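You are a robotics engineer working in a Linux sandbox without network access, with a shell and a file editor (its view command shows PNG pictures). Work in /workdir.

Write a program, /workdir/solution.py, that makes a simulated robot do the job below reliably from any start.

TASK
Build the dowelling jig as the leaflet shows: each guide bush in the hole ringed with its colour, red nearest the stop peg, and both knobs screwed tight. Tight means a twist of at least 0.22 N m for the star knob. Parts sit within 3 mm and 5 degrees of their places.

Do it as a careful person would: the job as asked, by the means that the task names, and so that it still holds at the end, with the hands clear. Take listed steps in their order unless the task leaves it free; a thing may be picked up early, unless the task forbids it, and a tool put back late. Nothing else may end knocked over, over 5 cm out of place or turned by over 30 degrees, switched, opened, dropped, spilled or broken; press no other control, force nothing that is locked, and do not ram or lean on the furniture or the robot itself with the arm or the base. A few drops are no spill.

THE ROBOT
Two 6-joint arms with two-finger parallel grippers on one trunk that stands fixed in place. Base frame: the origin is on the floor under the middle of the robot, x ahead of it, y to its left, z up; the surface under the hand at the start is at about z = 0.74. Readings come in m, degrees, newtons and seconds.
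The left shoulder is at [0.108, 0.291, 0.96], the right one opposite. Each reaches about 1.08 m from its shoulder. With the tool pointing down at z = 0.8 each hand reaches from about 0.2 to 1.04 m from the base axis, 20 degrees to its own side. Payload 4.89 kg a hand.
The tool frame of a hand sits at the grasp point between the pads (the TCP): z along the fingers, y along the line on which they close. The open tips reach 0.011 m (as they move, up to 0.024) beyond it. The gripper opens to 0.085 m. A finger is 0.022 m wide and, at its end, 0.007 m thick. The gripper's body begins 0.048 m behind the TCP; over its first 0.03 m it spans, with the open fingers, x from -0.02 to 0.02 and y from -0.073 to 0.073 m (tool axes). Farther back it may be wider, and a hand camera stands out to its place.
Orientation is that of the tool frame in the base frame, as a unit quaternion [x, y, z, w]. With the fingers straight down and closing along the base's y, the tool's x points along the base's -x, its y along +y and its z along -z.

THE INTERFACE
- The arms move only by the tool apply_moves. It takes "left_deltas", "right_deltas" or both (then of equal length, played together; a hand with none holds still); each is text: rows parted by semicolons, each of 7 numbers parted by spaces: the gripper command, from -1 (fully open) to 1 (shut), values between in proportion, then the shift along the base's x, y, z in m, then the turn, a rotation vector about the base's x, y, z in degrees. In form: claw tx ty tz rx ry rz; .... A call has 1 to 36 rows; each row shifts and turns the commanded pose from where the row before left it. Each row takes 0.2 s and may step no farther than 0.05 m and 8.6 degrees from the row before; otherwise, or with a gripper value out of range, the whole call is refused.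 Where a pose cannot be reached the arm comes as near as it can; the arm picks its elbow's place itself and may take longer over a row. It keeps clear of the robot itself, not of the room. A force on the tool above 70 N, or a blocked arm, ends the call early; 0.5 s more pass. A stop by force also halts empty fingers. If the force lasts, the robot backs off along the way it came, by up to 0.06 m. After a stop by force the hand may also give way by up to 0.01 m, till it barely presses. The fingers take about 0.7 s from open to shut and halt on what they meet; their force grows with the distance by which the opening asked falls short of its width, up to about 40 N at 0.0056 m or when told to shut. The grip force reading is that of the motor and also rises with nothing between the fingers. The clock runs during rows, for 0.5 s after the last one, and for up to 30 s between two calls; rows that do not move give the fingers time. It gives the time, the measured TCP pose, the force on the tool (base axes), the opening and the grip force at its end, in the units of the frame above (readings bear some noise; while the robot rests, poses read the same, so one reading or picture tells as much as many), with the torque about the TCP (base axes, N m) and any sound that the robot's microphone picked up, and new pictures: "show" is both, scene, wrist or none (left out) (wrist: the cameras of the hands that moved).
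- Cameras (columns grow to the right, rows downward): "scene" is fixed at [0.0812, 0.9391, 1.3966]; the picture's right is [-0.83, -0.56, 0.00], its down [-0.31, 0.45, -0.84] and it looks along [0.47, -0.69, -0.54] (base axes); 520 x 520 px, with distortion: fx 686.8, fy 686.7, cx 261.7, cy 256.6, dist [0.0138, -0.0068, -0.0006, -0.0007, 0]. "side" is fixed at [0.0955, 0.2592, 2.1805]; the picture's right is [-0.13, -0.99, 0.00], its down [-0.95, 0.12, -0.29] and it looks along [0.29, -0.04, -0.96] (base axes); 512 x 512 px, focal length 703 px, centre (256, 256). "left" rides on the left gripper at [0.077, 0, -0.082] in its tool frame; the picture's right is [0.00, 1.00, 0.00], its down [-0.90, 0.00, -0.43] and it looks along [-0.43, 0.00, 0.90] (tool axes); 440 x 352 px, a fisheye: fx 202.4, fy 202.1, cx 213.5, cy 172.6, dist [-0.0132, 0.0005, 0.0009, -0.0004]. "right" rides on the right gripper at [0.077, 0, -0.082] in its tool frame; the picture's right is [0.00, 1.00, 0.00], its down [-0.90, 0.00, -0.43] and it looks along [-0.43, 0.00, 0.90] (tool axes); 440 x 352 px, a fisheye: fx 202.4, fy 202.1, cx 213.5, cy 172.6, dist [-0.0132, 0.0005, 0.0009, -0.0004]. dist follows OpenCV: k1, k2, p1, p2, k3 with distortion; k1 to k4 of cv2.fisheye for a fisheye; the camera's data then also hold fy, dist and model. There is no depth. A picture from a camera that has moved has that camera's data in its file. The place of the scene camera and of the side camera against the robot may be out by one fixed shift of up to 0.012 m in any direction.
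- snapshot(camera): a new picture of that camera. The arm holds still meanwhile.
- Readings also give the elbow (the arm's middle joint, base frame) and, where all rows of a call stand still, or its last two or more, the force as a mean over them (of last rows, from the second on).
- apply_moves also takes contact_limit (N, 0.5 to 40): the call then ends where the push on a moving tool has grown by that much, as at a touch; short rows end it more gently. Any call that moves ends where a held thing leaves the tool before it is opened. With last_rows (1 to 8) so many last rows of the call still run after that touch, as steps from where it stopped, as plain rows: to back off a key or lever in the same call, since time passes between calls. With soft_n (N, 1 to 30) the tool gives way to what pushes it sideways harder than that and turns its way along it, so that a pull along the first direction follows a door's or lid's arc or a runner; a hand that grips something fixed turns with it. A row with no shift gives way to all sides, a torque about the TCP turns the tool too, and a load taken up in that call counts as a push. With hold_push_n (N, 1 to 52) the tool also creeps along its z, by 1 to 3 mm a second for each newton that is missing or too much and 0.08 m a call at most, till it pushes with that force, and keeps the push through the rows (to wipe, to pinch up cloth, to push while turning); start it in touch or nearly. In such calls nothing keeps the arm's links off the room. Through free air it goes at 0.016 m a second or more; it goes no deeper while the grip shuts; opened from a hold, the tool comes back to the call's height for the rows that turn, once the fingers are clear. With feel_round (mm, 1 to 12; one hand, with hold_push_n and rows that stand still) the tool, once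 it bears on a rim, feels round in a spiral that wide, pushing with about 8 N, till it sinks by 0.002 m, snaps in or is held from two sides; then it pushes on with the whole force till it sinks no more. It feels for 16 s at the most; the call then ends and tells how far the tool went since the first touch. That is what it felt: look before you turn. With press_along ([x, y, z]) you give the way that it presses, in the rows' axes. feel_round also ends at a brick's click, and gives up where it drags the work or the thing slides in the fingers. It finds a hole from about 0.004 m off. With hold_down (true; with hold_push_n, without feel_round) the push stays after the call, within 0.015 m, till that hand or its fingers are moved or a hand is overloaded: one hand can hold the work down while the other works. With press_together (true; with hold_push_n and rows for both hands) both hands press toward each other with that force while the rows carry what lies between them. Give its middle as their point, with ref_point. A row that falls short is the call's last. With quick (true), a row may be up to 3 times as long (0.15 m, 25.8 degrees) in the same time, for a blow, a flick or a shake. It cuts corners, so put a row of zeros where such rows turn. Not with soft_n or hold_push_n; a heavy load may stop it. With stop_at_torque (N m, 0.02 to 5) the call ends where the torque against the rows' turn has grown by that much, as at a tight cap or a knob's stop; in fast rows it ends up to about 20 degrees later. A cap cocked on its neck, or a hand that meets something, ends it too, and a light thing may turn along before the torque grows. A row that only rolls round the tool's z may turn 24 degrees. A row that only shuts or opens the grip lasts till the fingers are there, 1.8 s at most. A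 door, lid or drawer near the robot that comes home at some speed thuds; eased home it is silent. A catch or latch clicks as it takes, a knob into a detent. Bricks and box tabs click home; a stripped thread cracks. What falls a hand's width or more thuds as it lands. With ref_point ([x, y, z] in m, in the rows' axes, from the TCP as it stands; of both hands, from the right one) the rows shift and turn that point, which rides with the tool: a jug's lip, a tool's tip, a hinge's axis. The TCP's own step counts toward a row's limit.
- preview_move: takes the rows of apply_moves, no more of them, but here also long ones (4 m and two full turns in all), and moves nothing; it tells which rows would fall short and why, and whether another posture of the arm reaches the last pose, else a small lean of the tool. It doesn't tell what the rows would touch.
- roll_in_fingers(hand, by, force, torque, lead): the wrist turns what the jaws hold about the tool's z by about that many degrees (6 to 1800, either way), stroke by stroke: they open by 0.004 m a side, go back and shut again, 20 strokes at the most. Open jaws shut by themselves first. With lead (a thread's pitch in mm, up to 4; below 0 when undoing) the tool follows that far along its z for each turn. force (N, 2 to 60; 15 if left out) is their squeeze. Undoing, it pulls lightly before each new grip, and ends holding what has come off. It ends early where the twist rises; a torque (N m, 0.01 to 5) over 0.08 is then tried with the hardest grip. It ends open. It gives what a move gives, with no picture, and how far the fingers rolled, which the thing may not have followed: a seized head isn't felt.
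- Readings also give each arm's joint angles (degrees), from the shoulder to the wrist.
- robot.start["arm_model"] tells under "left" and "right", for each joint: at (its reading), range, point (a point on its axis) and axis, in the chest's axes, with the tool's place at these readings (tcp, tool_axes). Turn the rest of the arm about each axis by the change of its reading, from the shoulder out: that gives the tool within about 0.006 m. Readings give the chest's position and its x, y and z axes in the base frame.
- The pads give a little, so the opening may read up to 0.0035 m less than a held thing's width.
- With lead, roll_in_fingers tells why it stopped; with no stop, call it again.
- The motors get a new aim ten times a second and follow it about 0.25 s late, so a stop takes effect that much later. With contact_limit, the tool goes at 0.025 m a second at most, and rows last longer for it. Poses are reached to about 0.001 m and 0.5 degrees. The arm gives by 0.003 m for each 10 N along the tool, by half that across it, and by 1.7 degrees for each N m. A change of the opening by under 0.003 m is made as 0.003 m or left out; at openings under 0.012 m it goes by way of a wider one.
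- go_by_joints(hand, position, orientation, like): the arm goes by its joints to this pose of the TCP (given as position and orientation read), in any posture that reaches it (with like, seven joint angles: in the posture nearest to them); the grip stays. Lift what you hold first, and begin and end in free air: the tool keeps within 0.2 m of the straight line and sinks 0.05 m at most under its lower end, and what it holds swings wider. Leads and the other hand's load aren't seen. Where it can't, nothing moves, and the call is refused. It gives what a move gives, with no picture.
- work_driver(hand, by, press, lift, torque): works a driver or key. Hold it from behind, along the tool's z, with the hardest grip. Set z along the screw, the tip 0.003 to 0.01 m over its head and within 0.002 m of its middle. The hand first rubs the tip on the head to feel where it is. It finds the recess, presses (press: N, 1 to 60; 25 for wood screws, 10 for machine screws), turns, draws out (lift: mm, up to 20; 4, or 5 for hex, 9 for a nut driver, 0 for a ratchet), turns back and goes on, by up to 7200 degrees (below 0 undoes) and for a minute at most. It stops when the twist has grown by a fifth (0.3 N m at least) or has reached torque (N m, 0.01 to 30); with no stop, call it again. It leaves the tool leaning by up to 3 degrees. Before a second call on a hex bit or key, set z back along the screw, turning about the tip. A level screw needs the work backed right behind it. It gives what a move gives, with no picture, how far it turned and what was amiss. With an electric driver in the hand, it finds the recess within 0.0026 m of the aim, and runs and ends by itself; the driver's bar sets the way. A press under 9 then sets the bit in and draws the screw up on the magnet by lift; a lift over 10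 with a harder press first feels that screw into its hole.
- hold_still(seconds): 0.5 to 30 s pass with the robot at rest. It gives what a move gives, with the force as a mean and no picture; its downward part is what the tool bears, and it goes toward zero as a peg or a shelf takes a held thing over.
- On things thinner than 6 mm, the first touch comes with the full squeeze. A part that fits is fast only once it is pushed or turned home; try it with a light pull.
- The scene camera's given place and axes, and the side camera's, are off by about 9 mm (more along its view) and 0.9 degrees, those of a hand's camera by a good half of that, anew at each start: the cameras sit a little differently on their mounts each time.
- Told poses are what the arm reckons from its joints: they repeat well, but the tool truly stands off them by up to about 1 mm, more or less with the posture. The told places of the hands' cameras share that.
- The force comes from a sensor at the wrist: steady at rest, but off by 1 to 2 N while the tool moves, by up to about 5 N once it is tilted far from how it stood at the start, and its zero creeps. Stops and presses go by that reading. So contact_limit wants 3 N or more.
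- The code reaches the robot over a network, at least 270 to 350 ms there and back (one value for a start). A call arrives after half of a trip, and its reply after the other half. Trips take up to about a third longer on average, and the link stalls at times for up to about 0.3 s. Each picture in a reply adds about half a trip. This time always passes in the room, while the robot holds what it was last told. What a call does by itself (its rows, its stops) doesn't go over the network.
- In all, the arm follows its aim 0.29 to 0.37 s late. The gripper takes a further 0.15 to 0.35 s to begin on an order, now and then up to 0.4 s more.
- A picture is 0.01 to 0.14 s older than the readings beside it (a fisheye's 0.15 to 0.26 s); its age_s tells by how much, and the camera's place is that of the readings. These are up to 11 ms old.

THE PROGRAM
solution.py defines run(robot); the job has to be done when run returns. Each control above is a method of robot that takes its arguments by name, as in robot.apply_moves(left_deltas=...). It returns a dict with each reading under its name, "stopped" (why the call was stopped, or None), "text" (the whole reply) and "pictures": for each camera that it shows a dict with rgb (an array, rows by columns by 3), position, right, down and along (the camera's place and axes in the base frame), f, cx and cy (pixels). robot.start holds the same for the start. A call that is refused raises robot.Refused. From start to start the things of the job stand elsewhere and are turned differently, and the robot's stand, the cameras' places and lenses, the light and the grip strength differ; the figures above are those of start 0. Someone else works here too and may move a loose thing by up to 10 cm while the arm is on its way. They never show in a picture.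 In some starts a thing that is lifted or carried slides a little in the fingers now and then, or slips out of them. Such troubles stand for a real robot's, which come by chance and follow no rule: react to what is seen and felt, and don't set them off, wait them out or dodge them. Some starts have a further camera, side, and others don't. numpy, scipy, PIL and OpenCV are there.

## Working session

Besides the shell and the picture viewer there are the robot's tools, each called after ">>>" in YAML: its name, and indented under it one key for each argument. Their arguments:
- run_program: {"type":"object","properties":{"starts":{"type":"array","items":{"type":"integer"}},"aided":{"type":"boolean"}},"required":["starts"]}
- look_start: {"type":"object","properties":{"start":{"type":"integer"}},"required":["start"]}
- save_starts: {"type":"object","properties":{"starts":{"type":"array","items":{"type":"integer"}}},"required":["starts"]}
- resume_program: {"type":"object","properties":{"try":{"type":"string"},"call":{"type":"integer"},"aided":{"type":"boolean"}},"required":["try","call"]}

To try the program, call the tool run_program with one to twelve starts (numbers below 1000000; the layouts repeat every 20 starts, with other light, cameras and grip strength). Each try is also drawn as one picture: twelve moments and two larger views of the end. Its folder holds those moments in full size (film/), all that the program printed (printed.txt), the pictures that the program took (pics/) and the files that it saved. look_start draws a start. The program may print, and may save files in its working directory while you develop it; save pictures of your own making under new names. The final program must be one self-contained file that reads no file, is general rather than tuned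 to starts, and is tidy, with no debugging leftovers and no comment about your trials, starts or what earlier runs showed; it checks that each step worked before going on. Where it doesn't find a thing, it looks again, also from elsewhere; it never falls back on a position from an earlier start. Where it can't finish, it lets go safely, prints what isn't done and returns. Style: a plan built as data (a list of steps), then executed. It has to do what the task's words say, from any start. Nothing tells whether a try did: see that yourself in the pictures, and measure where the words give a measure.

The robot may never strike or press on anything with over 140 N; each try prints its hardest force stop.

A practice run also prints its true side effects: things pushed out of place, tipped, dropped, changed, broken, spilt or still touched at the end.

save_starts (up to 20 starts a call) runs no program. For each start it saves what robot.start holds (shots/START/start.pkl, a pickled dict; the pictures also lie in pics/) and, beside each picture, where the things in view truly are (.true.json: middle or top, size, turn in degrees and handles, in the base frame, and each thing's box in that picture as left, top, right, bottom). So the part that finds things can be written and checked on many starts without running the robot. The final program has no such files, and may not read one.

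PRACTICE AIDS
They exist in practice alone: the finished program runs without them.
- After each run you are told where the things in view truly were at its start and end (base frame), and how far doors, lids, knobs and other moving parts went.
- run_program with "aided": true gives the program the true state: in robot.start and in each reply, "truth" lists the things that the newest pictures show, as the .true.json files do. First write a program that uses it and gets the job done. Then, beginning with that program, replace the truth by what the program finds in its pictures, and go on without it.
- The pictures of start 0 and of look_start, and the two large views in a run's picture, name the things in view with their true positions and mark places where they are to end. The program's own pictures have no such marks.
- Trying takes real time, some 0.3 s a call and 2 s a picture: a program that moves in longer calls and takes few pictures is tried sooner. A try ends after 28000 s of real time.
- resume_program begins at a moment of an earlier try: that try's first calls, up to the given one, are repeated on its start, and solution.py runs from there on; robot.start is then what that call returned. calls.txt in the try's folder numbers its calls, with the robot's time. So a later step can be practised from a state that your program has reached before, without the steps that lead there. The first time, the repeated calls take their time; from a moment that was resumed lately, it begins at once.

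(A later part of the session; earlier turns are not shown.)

```bash
cd /workdir; ls; ls runs; cat runs/010_start57/out.txt | head -200
```

```text
build.sh
dbg.py
dev.py
ds.py
ex1.py
ex2.py
ex3.py
ex4.py
ex5.py
ex6.py
fake.py
lib_both.py
lib_cal.py
lib_cam.py
lib_motion.py
mont.py
pics
runs
shots
solution.py
src
start0
t1.py
t2.py
t3.py
t4.py
t4.sh
t5.py
t6.py
tools_truth.py
v
wrap.py
002_start1
003_start0
004_start0
004_start5
005_start0
006_start0
007_start20
007_start21
007_start22
007_start23
007_start24
007_start25
007_start26
007_start27
007_start28
007_start29
008_start30
008_start31
008_start32
008_start33
008_start34
008_start35
008_start36
008_start37
008_start38
008_start39
009_start40
009_start42
009_start43
009_start46
009_start48
009_start54
009_start57
009_start58
010_start48
010_start57
base [(np.float64(0.46), array([666.6 , -25.39, 751.5 ]))]
guide bar [(np.float64(0.82), array([552.96, 339.83, 749.  ]))]
fence [(np.float64(0.95), array([373.15, -76.1 , 766.  ]))]
washer [(np.float64(0.63), array([ 470.71, -336.18,  763.5 ])), (np.float64(0.52), array([ 470.66, -272.2 ,  763.5 ])), (np.float64(0.46), array([968.34, 294.43, 763.5 ])), (np.float64(0.39), array([967.5 , 256.77, 763.5 ]))]
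  again [(np.float64(0.67), array([ 470.39, -336.32,  763.5 ])), (np.float64(0.63), array([ 470.54, -272.36,  763.5 ]))]
red bush [(np.float64(0.88), array([497.77, 244.59, 760.  ]))]
yellow bush [(np.float64(0.87), array([510.23, 109.68, 760.  ]))]
blue bush [(np.float64(0.94), array([656.98, 239.44, 760.  ]))]
spacer [(np.float64(0.69), array([ 615.11, -258.7 ,  756.75])), (np.float64(0.61), array([ 728.1 , -215.96,  756.75]))]
star knob [(np.float64(0.66), array([ 558.62, -378.38,  754.75])), (np.float64(0.65), array([ 544.33, -290.71,  754.75]))]
stop peg [(np.float64(0.7), array([495.47,  13.9 , 765.  ]))]
stop peg 20 103.9
  hold cost 0.00
  seen 0.76 [-0.26 -0.03 -0.  ] 0
  seen 0.52 [ 0.67  0.05 -0.  ] 0
  grip 0.0195 35.6 [-0.06 -0.46  0.16]
  load 0.05 [-0.55 -0.39  0.02] [-0. -0. -0.] 0.0195
  jig 0.74 [-0.28 -0.42 -0.02] -0.05
  load 0.01 [-0.48  2.82 -0.02] [ 0. -0.  0.] 0.0195
  jig 0.71 [ 0.45 -0.04 -0.  ] -0.06
  over [-0.   -0.64 17.26] [-0.12  0.   -0.  ] [-0.2, -0.7, -0.2] [0.11, -0.02, 0.01] 0.0195 []
  lowered [-0.23  0.19 -0.24] [-0.   -0.11 -0.  ] [-1.1, -0.2, 4.0] [0.16, -0.03, 0.02] 0.0195 []
  pushed [ 0.61 -0.62 -4.84] [-0.12 -0.23 -0.  ] [-7.1, 3.0, 31.8] [0.24, 0.12, -0.01] 0.0195 []
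  placed 0.61 [-0.47 -0.1  -0.  ]
fence 32 160.5
  hold cost 0.17
  seen 0.97 [ 0.29 -0.61 -0.  ] 0
  seen 0.95 [-0.15  0.37 -0.  ] 0
  grip 0.0221 35.3 [ 0.27 -0.11  0.06]
  load 0.74 [-0.48  0.31  0.21] [-0.   -0.09  0.24] 0.0221
  jig 0.40 [0.42 0.55 0.  ] 0.01
  load 0.64 [-0.48  0.15 -0.59] [0.02 1.82 0.09] 0.0221
  jig 0.36 [-0.27 -0.02  0.  ] 0.11
  over [-0.43 -0.1  16.71] [-0.17  0.03  0.24] [-0.4, 0.3, -0.6] [-0.07, -0.08, -0.01] 0.0221 []
  lowered [-0.15 -0.01 14.19] [ 0.09  0.08 -0.01] [-0.3, 0.3, -0.5] [-0.07, -0.05, -0.01] 0.0221 ["stopped in row 4 (right hand): the force on the tool changed by as much as was asked; the commanded pose now lies on the row's line, as far along as the tool got"]
  felt [-0.21  0.32  1.98] [ 0.2   0.31 -0.33] [-1.5, -0.3, 2.3] [-0.15, -0.23, -0.05] 0.0221 ['the right tool went since the first touch: [-0.0003, -0.0002, -0.0111]', 'stopped in row 3 (right hand): it sank and bears again, or is held from two sides; the commanded pose is now the measured one']
  lowered [-0.3   0.17  1.94] [ 0.13  0.4  -0.33] [-0.3, 0.7, 0.2] [-0.16, -0.12, 0.01] 0.0221 ["stopped in row 3 (right hand): the force on the tool changed by as much as was asked; the commanded pose now lies on the row's line, as far along as the tool got"]
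  pushed [ 0.22  0.11 -4.87] [-0.03  0.42 -0.33] [-8.6, -3.8, 29.9] [-0.15, 0.18, 0.01] 0.0221 []
  placed 0.27 [-0.41 -0.26  0.  ]
first spacer 47 202.3
  hold cost 0.00
  seen 0.64 [-0.05  0.06 -0.  ] 0
  seen 0.61 [-0.41  0.59 -0.  ] 0
  grip 0.0294 35.7 [-0.01 -0.19 -0.2 ]
  load 0.80 [-0.79  1.06  0.02] [ 0.   -0.08 -0.  ] 0.0294
  jig 0.41 [0.13 0.29 0.  ] 0.08
  load 0.78 [ 0.22 -0.36  0.02] [-0.   -0.05 -0.  ] 0.0294
  jig 0.44 [-0.16 -0.14  0.  ] 0.0
  over [ 0.07 -0.7  71.49] [-0.03 -0.12 -0.39] [-1.3, -0.2, 0.1] [0.02, -0.2, -0.02] 0.0294 []
  lowered [ 0.01 -0.21  5.29] [ 0.01 -0.01  0.18] [-1.0, 0.2, 0.9] [-0.04, -0.16, -0.01] 0.0294 []
  placed 0.74 [-0.74 -0.07 -0.  ]
second spacer 58 235.7
  hold cost 0.00
  seen 0.74 [-0.22  0.02 -0.  ] 0
  seen 0.64 [-0.54  0.08 -0.  ] 0
  grip 0.0294 35.5 [-0.66 -0.    0.09]
  load 0.82 [0.55 0.95 0.02] [-0.03 -0.02  0.02] 0.0294
  jig 0.43 [ 0.   -0.55  0.  ] -0.08
  load 0.81 [-0.35  0.19  0.05] [-0.05 -0.04  0.03] 0.0294
  jig 0.36 [0.23 0.37 0.  ] -0.09
  over [-0.38 -0.71 71.63] [-0.11  0.2   0.06] [0.0, -0.2, -0.3] [0.03, -0.01, -0.01] 0.0294 []
  lowered [0.2  0.18 4.84] [ 0.17 -0.3   0.17] [-0.5, 0.6, 0.4] [-0.03, -0.05, -0.01] 0.0294 []
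  placed 0.73 [-0.65 -0.34  0.  ]
guide bar 69 267.4
  hold cost 0.03
  seen 0.92 [-0.07  0.36  0.04] 0
  seen 0.92 [-0.14 -0.16  0.05] 0
  grip 0.0381 35.5 [-0.11 -0.67  0.08]
  load 0.86 [-0.4  -0.48  0.15] [-0.01 -0.04  0.49] 0.0381
  jig 0.46 [-0.88 -0.78  0.  ] 0.06
  load 0.88 [-0.17 -0.05 -0.19] [-0.    0.03 -0.04] 0.0381
  jig 0.55 [ 0.33  0.02 -0.01] -0.06
  over [ 0.1   0.1  38.34] [-0.31  0.21 -0.06] [-0.7, -1.2, -0.1] [0.2, -0.09, 0.02] 0.0381 []
  lowered [-0.17 -0.43  0.37] [-0.33  0.05 -0.06] [-0.9, -0.7, 0.8] [0.14, -0.1, 0.01] 0.0381 ["stopped in row 15 (left hand): the force on the tool changed by as much as was asked; the commanded pose now lies on the row's line, as far along as the tool got"]
  pushed [-0.36 -0.42  0.33] [-0.15  0.19 -0.06] [-1.8, 0.2, 7.1] [0.13, 0.02, 0.0] 0.0381 []
  placed 0.88 [0.03 0.11 0.01]
red bush 82 306.3
  hold cost 0.00
  seen 0.86 [ 0.42 -0.03 -0.  ] 0
  seen 0.90 [-0.32  0.22 -0.  ] 0
  grip 0.0189 35.7 [-0.42 -0.38  0.4 ]
  load 0.79 [-0.13 -0.42  0.03] [ 0.   -0.02  0.  ] 0.0189
  jig 0.91 [-0.03  0.26  0.02] 0.04
  load 0.74 [-0.12  0.26  0.04] [-0.   -0.03 -0.  ] 0.0189
  jig 0.87 [0.25 0.01 0.04] -0.04
  over [-0.2   0.15 16.88] [-0.24  0.23  0.04] [-0.4, -1.1, 0.6] [0.17, -0.06, 0.01] 0.0189 []
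  lowered [-0.    0.09 -1.31] [ 0.08 -0.26 -0.33] [-0.4, -0.8, 1.9] [0.08, 0.0, 0.03] 0.0189 []
  pushed [ 0.53  0.   -2.01] [ 0.06 -0.52 -0.22] [-7.2, 4.0, 32.2] [0.22, 0.21, 0.04] 0.0189 []
  placed 0.53 [-0.75  0.27 -0.  ]
yellow bush 94 339.7
  hold cost 0.01
  seen 0.94 [ 0.15 -0.49 -0.  ] 0
  seen 0.86 [ 0.09  0.28 -0.  ] 0
  grip 0.0221 35.9 [-0.35  0.25  0.06]
  load 0.89 [ 0.28 -0.47  0.05] [ 0.   -0.02  0.  ] 0.0221
  jig 0.86 [-0.07  0.07  0.  ] 0.04
  load 0.85 [-0.18 -0.19  0.02] [ 0.   -0.04  0.  ] 0.0221
  jig 0.84 [-0.04 -0.01  0.02] 0.02
  over [ 0.51 -0.18 17.21] [-0.13 -0.1   0.  ] [-0.4, -0.6, 0.3] [0.07, -0.06, 0.01] 0.0221 []
  lowered [-0.13  0.13 -1.29] [0.17 0.11 0.07] [-0.3, -0.7, 2.7] [0.1, -0.12, 0.02] 0.0221 []
  pushed [ 0.09  0.01 -2.19] [0.01 0.09 0.  ] [-7.6, 3.7, 31.7] [0.15, 0.03, 0.03] 0.0221 []
  placed 0.59 [-0.08  1.17 -0.  ]
blue bush 106 371.9
  hold cost 0.01
  seen 0.97 [ 0.35  0.03 -0.  ] 0
  seen 0.99 [ 0.19 -0.26  0.  ] 0
  grip 0.0243 36.2 [ 0.64 -0.48  0.03]
  load 0.75 [-0.84 -0.11  0.04] [ 0. -0.  0.] 0.0243
  jig 0.82 [0.03 0.45 0.01] -0.08
  load 0.74 [-0.09 -0.3   0.02] [ 0.   -0.03  0.  ] 0.0243
  jig 0.81 [-0.14 -0.21  0.02] 0.01
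  over [ 0.23 -0.71 16.43] [-0.06  0.16 -0.34] [-0.4, -1.1, 0.3] [0.17, -0.04, 0.02] 0.0243 []
  lowered [-0.14 -0.12 -1.07] [-0.22  0.14  0.23] [0.8, -1.6, 2.1] [0.13, 0.08, 0.02] 0.0243 []
  pushed [-0.13 -0.11 -2.17] [-0.2  -0.02  0.07] [-5.4, 0.4, 31.6] [0.28, 0.23, -0.01] 0.0243 []
  placed 0.68 [-0.51  1.07 -0.  ]
first washer 118 404.3
  hold cost 0.00
  seen 0.78 [ 0.03  0.2  -0.  ] 0
  seen 0.86 [0.16 0.2  0.  ] 0
  grip 0.0259 35.5 [-0.28 -0.55  0.18]
  load 0.72 [-0.45  0.42 -0.04] [-0.01 -0.04 -0.  ] 0.0259
  jig 0.54 [ 0.61 -0.44  0.  ] 0.14
  load 0.64 [-0.1   0.11  0.01] [0. 0. 0.] 0.0259
  jig 0.56 [-0.06  0.16  0.  ] 0.01
  over [-0.21 -0.15 20.08] [ 0.32  0.06 -0.34] [-1.0, 0.2, -0.3] [-0.03, -0.15, 0.0] 0.0259 []
  lowered [ 0.7   0.32 14.88] [ 0.13 -0.5   0.23] [-0.5, 1.0, -1.5] [-0.01, -0.05, 0.0] 0.0259 ["stopped in row 5 (right hand): the force on the tool changed by as much as was asked; the commanded pose now lies on the row's line, as far along as the tool got"]
  felt [ 1.19 -0.04  4.87] [ 0.   -0.03  0.23] [-4.6, -1.3, 8.1] [0.01, -0.04, -0.09] 0.0259 ['the right tool went since the first touch: [0.0002, 0.0005, 0.0]']
  lowered [1.14 0.04 4.97] [ 0.   -0.03  0.23] [-1.7, 0.1, 3.4] [0.05, -0.09, -0.02] 0.0259 []
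  placed 0.69 [-0.63  0.42  0.  ]
second washer 132 456.3
  hold cost 0.00
  seen 0.80 [-0.05  0.33 -0.  ] 0
  seen 0.88 [0.34 0.2  0.  ] 0
  grip 0.0259 36.1 [-0.73 -0.3   0.28]
  load 0.32 [-4.65  6.2   0.01] [ 0.  0. -0.] 0.0259
  jig 0.29 [ 6.75 -0.23  0.  ] -3.72
  load 0.56 [ 4.52 -5.87  0.07] [ 0.    0.05 -0.  ] 0.0259
  jig 0.32 [ 2.03 -9.19 -0.  ] 0.04
  over [-0.1   0.42 19.63] [-0.1   0.13  0.26] [-1.3, 0.3, 0.2] [-0.04, -0.2, 0.0] 0.0259 []
  lowered [ 0.37 -0.05 15.83] [-0.1   0.13  0.26] [-0.6, 0.3, 0.3] [-0.05, -0.11, -0.01] 0.0259 ["stopped in row 5 (right hand): the force on the tool changed by as much as was asked; the commanded pose now lies on the row's line, as far along as the tool got"]
  felt [-0.82  0.24  6.83] [ 0.09 -0.01  0.26] [0.1, -0.2, 1.5] [-0.04, -0.04, -0.01] 0.0256 ['the right tool went since the first touch: [-0.0003, -0.0011, -0.0076]', 'stopped in row 3 (right hand): it sank and bears again, or is held from two sides; the commanded pose is now the measured one']
  lowered [-0.73  0.27  6.93] [ 0.09 -0.01  0.26] [-0.5, 0.3, 0.6] [-0.05, -0.08, 0.0] 0.0256 []
  placed 0.91 [ 0.48 -0.64  0.  ]
first knob 145 490.2
  hold cost 0.00
  seen 0.68 [0.34 0.45 0.  ] 0
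  seen 0.62 [-0.58  0.16 -0.  ] 0
  grip 0.0355 35.9 [0.3  0.33 0.1 ]
  load 0.67 [-1.7   0.41 -0.  ] [ 0.01 -0.01  0.14] 0.0355
  jig 0.56 [-2.04  9.05  0.  ] 0.06
  load 0.67 [0.12 0.15 0.01] [-0.   -0.   -0.18] 0.0355
  jig 0.61 [-0.15  0.13  0.  ] -0.01
  over [ 0.3   0.45 17.03] [-0.11 -0.35  0.2 ] [-0.9, 0.6, -0.4] [-0.09, -0.14, 0.01] 0.0355 []
  lowered [0.19 0.35 7.53] [-0.12 -0.23 -0.16] [-0.6, 0.3, 0.9] [0.13, 0.09, 0.0] 0.0355 ["stopped in row 8 (right hand): the force on the tool changed by as much as was asked; the commanded pose now lies on the row's line, as far along as the tool got"]
  rolled [-1.77  1.88  4.85] [  1.05  -0.52 170.87] [-1.1, 0.0, -0.3] [-0.01, -0.17, -0.01] 0.0528 ['fingers rolled: 1090.0', 'strokes: 7']
  rolled [-2.75  5.07  1.94] [  0.72  -0.71 171.28] [-0.6, -0.1, 0.5] [0.01, -0.08, 0.01] 0.0538 ['fingers rolled: 900.0', 'strokes: 6']
  rolled [-0.5   1.05  1.81] [  0.09   0.6  -36.96] [-0.7, 0.5, -0.1] [-0.08, -0.11, 0.01] 0.0538 ['fingers rolled: 191.0', 'strokes: 4', 'stopped: the twist at the wrist rose to the torque asked for']
  placed 0.44 [-0.02  3.42 -0.  ]
second knob 159 695.6
  hold cost 0.00
  seen 0.69 [0.09 0.55 0.  ] 0
  seen 0.66 [ 0.08 -0.13 -0.  ] 0
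  grip 0.0355 35.8 [-0.17 -0.53 -0.1 ]
  load 0.80 [ 0.33 -0.08  0.01] [ 0.    0.   -0.09] 0.0355
  jig 0.39 [-1.78 -2.17 -0.  ] -0.67
  load 0.76 [0.15 0.03 0.05] [-0.01  0.02  0.07] 0.0355
  jig 0.32 [ 0.07 -0.9  -0.  ] 0.06
  over [ 0.37 -0.38 16.95] [-0.39 -0.01 -0.15] [0.1, 0.3, 0.4] [-0.06, -0.02, 0.02] 0.0355 []
  lowered [ 0.85 -0.34  7.15] [-0.29  0.22 -0.15] [-0.1, 1.1, 0.5] [-0.1, -0.19, 0.0] 0.0355 ["stopped in row 8 (right hand): the force on the tool changed by as much as was asked; the commanded pose now lies on the row's line, as far along as the tool got"]
  rolled [1.52 0.25 2.55] [ -0.25   0.79 140.92] [-0.7, 0.8, -0.6] [-0.12, -0.12, 0.0] 0.0538 ['fingers rolled: 1120.0', 'strokes: 7']
  rolled [1.02 2.39 0.35] [ -0.4    0.27 140.82] [-0.5, 0.5, -0.3] [-0.1, -0.09, 0.01] 0.0538 ['fingers rolled: 900.0', 'strokes: 6']
  rolled [1.53 1.94 0.25] [  -0.35   -0.31 -158.41] [-0.2, 0.8, 0.9] [-0.14, -0.04, 0.0] 0.0528 ['fingers rolled: 129.0', 'strokes: 3', 'stopped: the twist at the wrist rose to the torque asked for']
  placed 0.62 [ 2.04  0.93 -0.  ]
```

```bash
cd /workdir; wc -l src/*.py wrap.py; cat src/10_geometry.py src/20_views.py
```

```text
  231 src/10_geometry.py
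  217 src/20_views.py
  103 src/30_fitting.py
  183 src/40_finding.py
  115 src/50_arms.py
  155 src/60_bench.py
  169 src/70_steps.py
   57 src/80_plan.py
   34 wrap.py
 1264 total
"""Builds the dowelling jig with two arms, guided by their hand cameras and by touch."""
from dataclasses import dataclass, field

import cv2
import numpy as np
from scipy.spatial.transform import Rotation

MM = 0.001
DEG = np.pi / 180
TABLE = 0.74
X, Y, Z = np.eye(3)


# ---------------------------------------------------------------- poses (4 x 4 matrices)

def make_pose(position=(0, 0, 0), axes=np.eye(3)):
    pose = np.eye(4)
    pose[:3, :3], pose[:3, 3] = axes, position
    return pose


def shift(x=0.0, y=0.0, z=0.0):
    return make_pose((x, y, z))


def turn(axis, degrees):
    return make_pose(axes=Rotation.from_rotvec(np.asarray(axis) * degrees * DEG).as_matrix())


def flat_pose(x, y, z, yaw):
    return shift(x, y, z) @ turn(Z, yaw)


def invert(pose):
    return make_pose(-pose[:3, :3].T @ pose[:3, 3], pose[:3, :3].T)


def carry(pose, points):
    return np.asarray(points) @ pose[:3, :3].T + pose[:3, 3]


def yaw_of(pose):
    return np.arctan2(pose[1, 0], pose[0, 0]) / DEG


def lean_of(pose):
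    return np.arccos(np.clip(pose[2, 2], -1, 1)) / DEG


def turn_between(a, b):
    """The rotation vector, in degrees, that takes pose a to pose b."""
    return Rotation.from_matrix(b[:3, :3] @ a[:3, :3].T).as_rotvec(degrees=True)


def distance(a, b):
    return float(np.linalg.norm(a[:3, 3] - b[:3, 3]))


def wrap(degrees, period=360):
    return (degrees + period / 2) % period - period / 2


def unit(vectors):
    return vectors / (np.linalg.norm(vectors, axis=-1, keepdims=True) + 1e-12)


def ramp(values, zero_at, one_at):
    return np.clip((values - zero_at) / (one_at - zero_at), 0, 1)


# ---------------------------------------------------------------- shapes (sizes given in mm)

def circle(diameter, x=0, y=0, lobe=0):
    """A circle, or with lobe a six-lobed star, as points in metres."""
    angles = np.linspace(0, 2 * np.pi, 48 if lobe else 28, endpoint=False)
    radii = diameter / 2 + lobe * (np.cos(6 * angles) - 1)
    return np.c_[x + radii * np.cos(angles), y + radii * np.sin(angles)] * MM


def rectangle(x0, x1, y0, y1, spacing=4):
    corners = np.array([(x0, y0), (x1, y0), (x1, y1), (x0, y1), (x0, y0)], float)
    sides = [np.linspace(a, b, max(int(np.linalg.norm(b - a) / spacing), 8), endpoint=False)
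             for a, b in zip(corners, corners[1:])]
    return np.concatenate(sides) * MM


class Outline:
    """A closed line at one height, with what shows there: a paint's border, a bore or a pale line."""

    def __init__(self, corners, z, signal):
        following = np.roll(corners, -1, axis=0)
        self.corners, self.z, self.signal = corners, z * MM, signal
        self.points = (corners + following) / 2
        self.along = unit(following - corners)
        self.outward = self.along[:, ::-1] * (1, -1)

    def samples(self, chosen, z, rise):
        count = int(chosen.sum())
        return (np.c_[self.points[chosen], np.full(count, z)], np.c_[self.along[chosen], np.zeros(count)],
                np.c_[self.outward[chosen], np.full(count, rise)])

    def seen_from(self, eye):
        """Points, tangents and outward directions of what an eye sees of it."""
        facing = eye[2] > self.z if self.z else eye[2] < 0
        return self.samples(np.full(len(self.points), facing), self.z, 0.0)


class Prism(Outline):
    """An outline drawn up from z0 to z1."""

    def __init__(self, corners, z0, z1, signal=None):
        super().__init__(corners, z1, signal)
        self.bottom = z0 * MM
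        hull = cv2.convexHull(np.round(corners / MM, 2).astype(np.float32))[:, 0] * MM
        normals = unit(np.roll(hull, -1, axis=0) - hull)[:, ::-1] * (1, -1)
        self.normals = np.r_[np.c_[normals, np.zeros(len(hull))], [Z, -Z]]
        self.offsets = np.r_[(normals * hull).sum(1), self.z, -self.bottom]

    def seen_from(self, eye):
        facing = ((eye[:2] - self.points) * self.outward).sum(1) > 0
        pieces = [self.samples(facing != (eye[2] > self.z), self.z, 1.0),
                  self.samples(facing != (eye[2] < self.bottom), self.bottom, -1.0)]
        heights = np.arange(self.bottom + MM, self.z, 2.5 * MM)
        for i in np.flatnonzero(facing != np.roll(facing, 1)):
            outward = np.r_[self.outward[i] + self.outward[i - 1], 0]
            pieces.append((np.c_[np.tile(self.corners[i], (len(heights), 1)), heights],
                           np.tile(Z, (len(heights), 1)), np.tile(outward, (len(heights), 1))))
        return tuple(np.concatenate(column) for column in zip(*pieces))

    def crossed(self, eye, points, margin, beyond=1.0):
        """Whether the sight lines from the eye to the points pass through the prism."""
        room = self.offsets + margin - self.normals @ eye
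        rate = (points - eye) @ self.normals.T
        with np.errstate(divide='ignore', invalid='ignore'):
            reach = room / rate
        enter = np.where(rate < 0, reach, 0).max(1)
        leave = np.where(rate >= 0, reach, np.inf).min(1)
        return enter < np.minimum(leave, beyond)

    def cloud(self):
        """Points over its two ends."""
        middle = self.corners.mean(0)
        rings = max(int(np.abs(self.corners - middle).max(0).min() / (5 * MM)), 1)
        flat = np.concatenate([middle + (self.corners - middle) * k / rings for k in range(1, rings + 1)])
        return np.concatenate([np.c_[flat, np.full(len(flat), z)] for z in (self.bottom, self.z)])


@dataclass(eq=False)
class Kind:
    """A kind of part. Its frame has the origin in the middle of its lowest end, with z up."""
    name: str
    paint: str
    solids: list
    marks: list = field(default_factory=list)
    width: float = 0.0
    grip_z: float = 0.0
    period: float = 0.0
    tilts: tuple = (0,)
    perch: float = 0.0

    @property
    def height(self):
        return max(solid.z for solid in self.solids)

    @property
    def long(self):
        return self.solids[0].corners.max() > 0.1

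    @property
    def middle(self):
        return (self.solids[0].bottom + self.solids[0].z) / 2 * Z


BASE_TOP, STUD_TOP, STUD_X, STUD_Y = 24, 93, 105, 20
FENCE_X, FENCE_Y, PEG_X, PEG_Y = 70, 50, -72, 16
SHANK, SPACER_HEIGHT, BAR_HEIGHT, WASHER_HEIGHT = 14, 34, 18, 3
RINGS = {'red': (-45, 12), 'yellow': (0, 15), 'blue': (45, 18)}


def bush(colour, bore):
    shank = RINGS[colour][1]
    return Kind(colour + ' bush', colour,
                [Prism(circle(shank + 6.4), SHANK + 0.3, 25.7, colour), Prism(circle(shank), 0, SHANK)],
                [Outline(circle(bore - 0.7), z, 'bore') for z in (0, 26)],
                width=(shank + 7) * MM, grip_z=16 * MM, tilts=(0, 90, 180))


BASE = Kind('base', 'slate',
            [Prism(rectangle(-134, 134, -69, 69), 0, BASE_TOP - 1)]
            + [Prism(circle(8, x, STUD_Y), BASE_TOP, STUD_TOP) for x in (-STUD_X, STUD_X)],
            [Outline(rectangle(-134.6, 134.6, -69.6, 69.6), BASE_TOP, 'line'),
             Outline(circle(14, PEG_X, PEG_Y), BASE_TOP, 'line')]
            + [Outline(circle(10, x, FENCE_Y), BASE_TOP, 'line') for x in (-FENCE_X, FENCE_X)], period=360)
PEG = Kind('stop peg', 'pale', [Prism(circle(20), SHANK + 0.5, 35.5, 'pale'), Prism(circle(12), 0.5, SHANK, 'pale')],
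           width=20 * MM, grip_z=19 * MM, tilts=(0, 90, 180))
FENCE = Kind('fence', 'brown',
             [Prism(rectangle(-125, 125, -11, 11), SHANK, 38, 'brown')]
             + [Prism(circle(8, x), 0.5, SHANK, 'pale') for x in (-FENCE_X, FENCE_X)],
             width=22 * MM, grip_z=20 * MM, period=180, tilts=(0, 90, 180))
SPACER = Kind('spacer', 'brown', [Prism(circle(30), 0.5, SPACER_HEIGHT - 1, 'brown')],
              [Outline(circle(9), z, 'bore') for z in (0, SPACER_HEIGHT)], width=30 * MM, grip_z=22 * MM, tilts=(0, 90))
BAR = Kind('guide bar', 'pale', [Prism(rectangle(-123, 123, -19, 19), 0, BAR_HEIGHT, 'pale')],
           [Outline(circle(9, x), BAR_HEIGHT, 'bore') for x in (-STUD_X, STUD_X)]
           + [Outline(circle(hole, x), BAR_HEIGHT, 'bore') for x, hole in RINGS.values()]
           + [Outline(circle(hole + 15.6, x), BAR_HEIGHT, colour) for colour, (x, hole) in RINGS.items()],
           width=38 * MM, grip_z=3.5 * MM, period=360)
RED, YELLOW, BLUE = bush('red', 6), bush('yellow', 8), bush('blue', 10)
WASHER = Kind('washer', 'steel', [Prism(circle(25.4), 0, WASHER_HEIGHT, 'steel')],
              [Outline(circle(9.3), WASHER_HEIGHT, 'bore')], width=26 * MM, grip_z=-5 * MM, perch=22 * MM)
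KNOB = Kind('star knob', 'black', [Prism(circle(40.5, lobe=1.7), 8, 21.5, 'black'), Prism(circle(20), 0, 8)],
            [Outline(circle(12), 22, 'brass'), Outline(circle(8), 22, 'bore')],
            width=36 * MM, grip_z=8.5 * MM, period=60)
LEAFLET = Kind('leaflet', 'paper', [Prism(rectangle(-210, 210, 0, 297, spacing=10), -2, 0, 'paper')], period=360)
LEAFLET_SLOPE, RACK_HEIGHT = 62, 18


def tip_reach(opening):
    """How far the finger tips stand beyond the TCP at an opening."""
    return float(np.interp(opening, (0, 0.017, 0.03, 0.043, 0.064, 0.085), (23.9, 24.2, 23.6, 22.3, 17.7, 10.7))) * MM


def hand_boxes(opening):
    """Boxes (low corner, high corner) round the fingers, their links, the palm, camera and wrist, in the tool frame."""
    gap, tip = opening / 2 / MM, tip_reach(opening) / MM
    knuckle = 63 + gap / 4
    boxes = [((-11, gap, tip - 12), (11, gap + 8, tip)), ((-11, gap, tip - 38), (11, gap + 12, tip - 12)),
             ((-20, min(gap, 12), -48), (20, gap + 28, tip - 38))]
    boxes += [((x0, -y1, z0), (x1, -y0, z1)) for (x0, y0, z0), (x1, y1, z1) in boxes]
    boxes += [((-20, -knuckle, -78), (20, knuckle, -44)), ((-40, -knuckle, -100), (40, knuckle, -66)),
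              ((-70, -50, -300), (50, 50, -85)), ((40, -28, -135), (110, 28, -66))]
    return np.array(boxes, float) * MM


# ---------------------------------------------------------------- pictures

def sample(image, pixels):
    flat = np.asarray(pixels, np.float32).reshape(-1, 2)
    padded = np.resize(flat, (-(-len(flat) // 256) * 256, 2)).reshape(-1, 256, 2)
    values = cv2.remap(image, padded, None, cv2.INTER_LINEAR, borderMode=cv2.BORDER_CONSTANT)
    return values.reshape(-1, *image.shape[2:])[:len(flat)].reshape(pixels.shape[:-1] + image.shape[2:])


def blur(image, sigma):
    return cv2.GaussianBlur(image, (0, 0), sigma)


def disc(radius):
    return cv2.getStructuringElement(cv2.MORPH_ELLIPSE, (2 * radius + 1,) * 2)


def wood(warm, green):
    return ramp(warm, 0.2, 0.36) * ramp(green, -0.2, -0.12) * ramp(green, 0.26, 0.17)


# How much a colour looks like each paint, from its log ratios against the table's colour:
# warm is red over blue, green is green over the other two, light is the brightness.
PAINTS = {
    'table': lambda warm, green, light: ramp(warm, 0.2, 0.08) * ramp(warm, -0.4, -0.3) * ramp(light, -0.7, -0.5),
    'red': lambda warm, green, light: ramp(green, -0.08, -0.2) * ramp(warm, 0.25, 0.5),
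    'yellow': lambda warm, green, light: ramp(green, 0.13, 0.25) * ramp(warm, 0.3, 0.6),
    'blue': lambda warm, green, light: ramp(warm, -0.17, -0.36),
    'pale': lambda warm, green, light: wood(warm + 0.2 * np.maximum(light, 0), green) * ramp(light + 7 * green, 0.0, 0.3),
    'brown': lambda warm, green, light: wood(warm - 0.08, green) * ramp(light + 7 * green, 0.45, 0.15),
    'steel': lambda warm, green, light: ramp(warm + 2 * green, 0.55, 0.15) * ramp(warm, -0.15, 0),
    'black': lambda warm, green, light: ramp(light, -0.1, -0.45) * ramp(warm, -0.02, 0.08) * ramp(warm, 0.45, 0.3),
    'brass': lambda warm, green, light: ramp(warm, 0.3, 0.6) * ramp(green, 0.04, 0.12),
    'slate': lambda warm, green, light: ramp(warm - 0.3 * light, 0.02, 0.16) * ramp(light, 0.35, 0.15) * ramp(warm, 0.45, 0.33),
    'paper': lambda warm, green, light: ramp(light, 0.15, 0.35) * ramp(warm, 0.05, 0.15),
}


def colour_features(logs):
    return logs[..., 0] - logs[..., 2], logs[..., 1] - (logs[..., 0] + logs[..., 2]) / 2, logs.mean(-1)


class Picture:
    """Log colours against the table's (logs), and what is worked out from them."""

    def __init__(self):
        self.cache = {}

    def remember(self, name, make):
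        if name not in self.cache:
            self.cache[name] = np.ascontiguousarray(make(), np.float32)
        return self.cache[name]

    def signal(self, name):
        """A picture that is high inside a paint or bore, or on a thin pale line."""
        def make():
            warm, green, light = colour_features(self.logs)
            if name == 'bore':
                return ramp(blur(light, 5) - light, -0.3, 0.5)
            if name == 'line':
                return ramp(light - cv2.morphologyEx(light, cv2.MORPH_OPEN, np.ones((5, 5))), 0.04, 0.3)
            return PAINTS[name](warm, green, light)
        return self.remember(name, make)

    def border_match(self, name, inner, middle, outer):
        """How well the pixels on and beside a supposed edge show that edge, from 0 to 1."""
        image = self.signal(name)
        if name == 'line':
            return sample(image, middle)
        inside = sample(image, inner)
        if name not in ('steel', 'pale'):
            return np.clip(inside - sample(image, outer), 0, 1)
        warm, green, light = colour_features(sample(self.logs, inner) - sample(self.logs, outer))
        contrast = np.abs(warm + 2 * green) + 0.4 * np.abs(light)
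        if name == 'steel':
            return ramp(inside, 0.1, 0.4) * ramp(contrast, 0.05, 0.2)
        return np.maximum(inside - sample(image, outer), 0.8 * inside * ramp(contrast, 0.05, 0.2))


class View(Picture):
    """A picture of a hand's fisheye camera, with the camera's and the tool's poses."""

    def __init__(self, picture, tool, opening, mount):
        super().__init__()
        self.rgb = picture['rgb'].astype(np.float32)
        self.focal = np.array([picture['f'], picture.get('fy', picture['f'])])
        self.centre = np.array([picture['cx'], picture['cy']])
        self.lens = np.r_[picture['dist'][:4][::-1], 1]
        axes = np.array([picture['right'], picture['down'], picture['along']]).T
        self.told = make_pose(picture['position'], Rotation.from_matrix(axes).as_matrix())
        self.tool, self.opening = tool, opening
        self.remount(mount)

    def remount(self, mount):
        """Corrects the told pose of the camera by a shift and a rotation vector in its own axes."""
        camera = self.told @ make_pose(mount[:3], Rotation.from_rotvec(mount[3:]).as_matrix())
        self.eye, self.axes = camera[:3, 3], camera[:3, :3]

    def project(self, points):
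        local = (points - self.eye) @ self.axes
        radius = np.hypot(local[..., 0], local[..., 1]) + 1e-12
        angle = np.arctan2(radius, local[..., 2])
        return local[..., :2] * (angle * np.polyval(self.lens, angle ** 2) / radius)[..., None] * self.focal + self.centre

    def pixel_size(self, points):
        return np.linalg.norm(points - self.eye, axis=-1) / self.focal[0]

    def in_frame(self, pixels):
        height, width = self.rgb.shape[:2]
        inside = (pixels[..., 1] > 4) & (pixels[..., 1] < height - 5)
        return inside & (np.linalg.norm(pixels - self.centre, axis=-1) < 0.47 * width)

    def behind_hand(self, points, margin):
        local = invert(self.tool)
        eye, rays = carry(local, self.eye), carry(local, points) - carry(local, self.eye)
        hidden = np.zeros(len(points), bool)
        for low, high in hand_boxes(self.opening)[:-2]:
            with np.errstate(divide='ignore', invalid='ignore'):
                near, far = (low - margin - eye) / rays, (high + margin - eye) / rays
            hidden |= np.minimum(near, far).max(1).clip(0) < np.maximum(near, far).min(1).clip(None, 1)
        return hidden

    @property
    def clear(self):
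        """1 where the picture shows the room, 0 where it shows the hand or nothing."""
        def make():
            height, width = self.rgb.shape[:2]
            pixels = np.stack(np.meshgrid(np.arange(1.5, width, 4), np.arange(1.5, height, 4)), -1)
            flat = (pixels - self.centre) / self.focal
            angle = np.linalg.norm(flat, axis=-1, keepdims=True)
            rays = np.concatenate([unit(flat) * np.sin(angle), np.cos(angle)], -1) @ self.axes.T
            hidden = self.behind_hand(self.eye + rays.reshape(-1, 3), 6 * MM).reshape(rays.shape[:2])
            return cv2.resize((self.in_frame(pixels) & ~hidden).astype(np.float32), (width, height)) > 0.99
        return self.remember('clear', make)

    @property
    def logs(self):
        """Log colours against the table's, which is the bluest large area in view."""
        def make():
            logs = np.log(blur(self.rgb, 0.6) + 4)
            seen = logs[self.clear > 0][::7]
            warm = colour_features(seen)[0]
            table = seen[(warm > np.percentile(warm, 4)) & (warm < np.percentile(warm, 12) + 0.22)]
            return logs - np.median(table, axis=0)
        return self.remember('logs', make)

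    def edge_offsets(self, name, points, steps, reach):
        """How many pixels along steps each point's edge truly lies, and how clear that edge is."""
        offsets = np.arange(-reach - 2, reach + 2.01, 0.5)
        pixels = self.project(points[:, None] + offsets[:, None] * steps[:, None])
        colours = sample(self.rgb, pixels)
        if name == 'line':
            light = colours.mean(-1)
            sharpness = light[:, 3:-3] - (light[:, :-6] + light[:, 6:]) / 2
        else:
            sharpness = np.linalg.norm(colours[:, 4:-2] - colours[:, 2:-4], axis=-1)
        match = self.border_match(name, pixels[:, :-6], pixels[:, 3:-3], pixels[:, 6:])
        offsets, rows = offsets[3:-3], np.arange(len(points))
        merit = np.sqrt(sharpness.clip(0)) * (match + 0.1) * np.exp(-0.5 * (offsets / reach) ** 2)
        best = merit[:, 1:-1].argmax(1) + 1
        for _ in range(2):
            best = (best + np.stack([sharpness[rows, best + k] for k in (-1, 0, 1)]).argmax(0) - 1).clip(1, len(offsets) - 2)
        before, peak, after = (sharpness[rows, best + k] for k in (-1, 0, 1))
        fine = np.clip((after - before) / (2 * np.maximum(2 * peak - before - after, 1e-3)), -1, 1)
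        return offsets[best] + 0.5 * fine, (match[rows, best] + 0.1) * ramp(peak, 2, 12)


def ground_grid(bounds, step, z):
    x0, x1, y0, y1 = bounds
    xs, ys = np.meshgrid(np.arange(x0, x1, step), np.arange(y0, y1, step), indexing='ij')
    return np.stack([xs, ys, np.full_like(xs, z)], -1)


def table_pattern(view, grid, step):
    """The table's mottle as seen from above, and where it shows."""
    warm, _, light = colour_features(view.logs)
    bare = view.clear * (np.abs(warm) < 0.3) * (np.abs(light) < 0.5)
    pixels = view.project(grid)
    steep = np.linalg.norm(grid[..., :2] - view.eye[:2], axis=-1) < 1.3 * (view.eye[2] - TABLE)
    mask = ((sample(cv2.erode(bare, np.ones((7, 7))), pixels) > 0.99) & steep).astype(np.float32)
    pattern = sample(blur(warm, step / (3 * MM)), pixels) * mask
    fine, coarse = (blur(pattern, sigma) / (blur(mask, sigma) + 1e-4) for sigma in (1, 5))
    return fine - coarse, cv2.erode(mask, np.ones((5, 5)))


def calibrate(views):
    """The correction of a camera's mount that lines up the table's pattern in all views, and the misfit left."""
    eyes = np.array([view.eye[:2] for view in views])
    (x0, y0), (x1, y1) = eyes.min(0) - (0.15, 0.2), eyes.max(0) + (0.25, 0.2)
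    mount = np.zeros(6)
    for step in np.repeat((6 * MM, 3 * MM, 1.5 * MM), (6, 4, 3)):
        grid = ground_grid((x0, x1, y0, y1), step, TABLE)
        patterns, masks = map(np.array, zip(*(table_pattern(view, grid, step) for view in views)))
        shared = masks.sum(0) >= 2
        slopes = np.stack(np.gradient(patterns, step, axis=(1, 2)), -1)[:, shared]
        patterns, masks = patterns[:, shared], masks[:, shared]
        mean = (patterns * masks).sum(0) / masks.sum(0)
        slope = (slopes * masks[..., None]).sum(0) / masks.sum(0)[:, None]
        effects = []
        for view in views:
            rays = grid[shared] - view.eye
            normals = np.c_[slope, -(slope * rays[:, :2]).sum(1) / rays[:, 2]]
            effects.append(np.c_[normals @ view.axes, np.cross(rays, normals) @ view.axes])
        spread = 1.48 * np.median(np.abs(patterns - mean)[masks > 0])
        weights = masks / (1 + ((patterns - mean) / (2 * spread)) ** 2)
        shares = weights / weights.sum(0)
        effects = (effects - (effects * shares[..., None]).sum(0)).reshape(-1, 6)
        misfits = (patterns - (patterns * shares).sum(0)).ravel()
        weighted = effects.T * weights.ravel()
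        mount += np.linalg.solve(weighted @ effects, weighted @ misfits)
        for view in views:
            view.remount(mount)
    for view in views:
        view.cache.clear()
    return mount, spread / mean.std()
```

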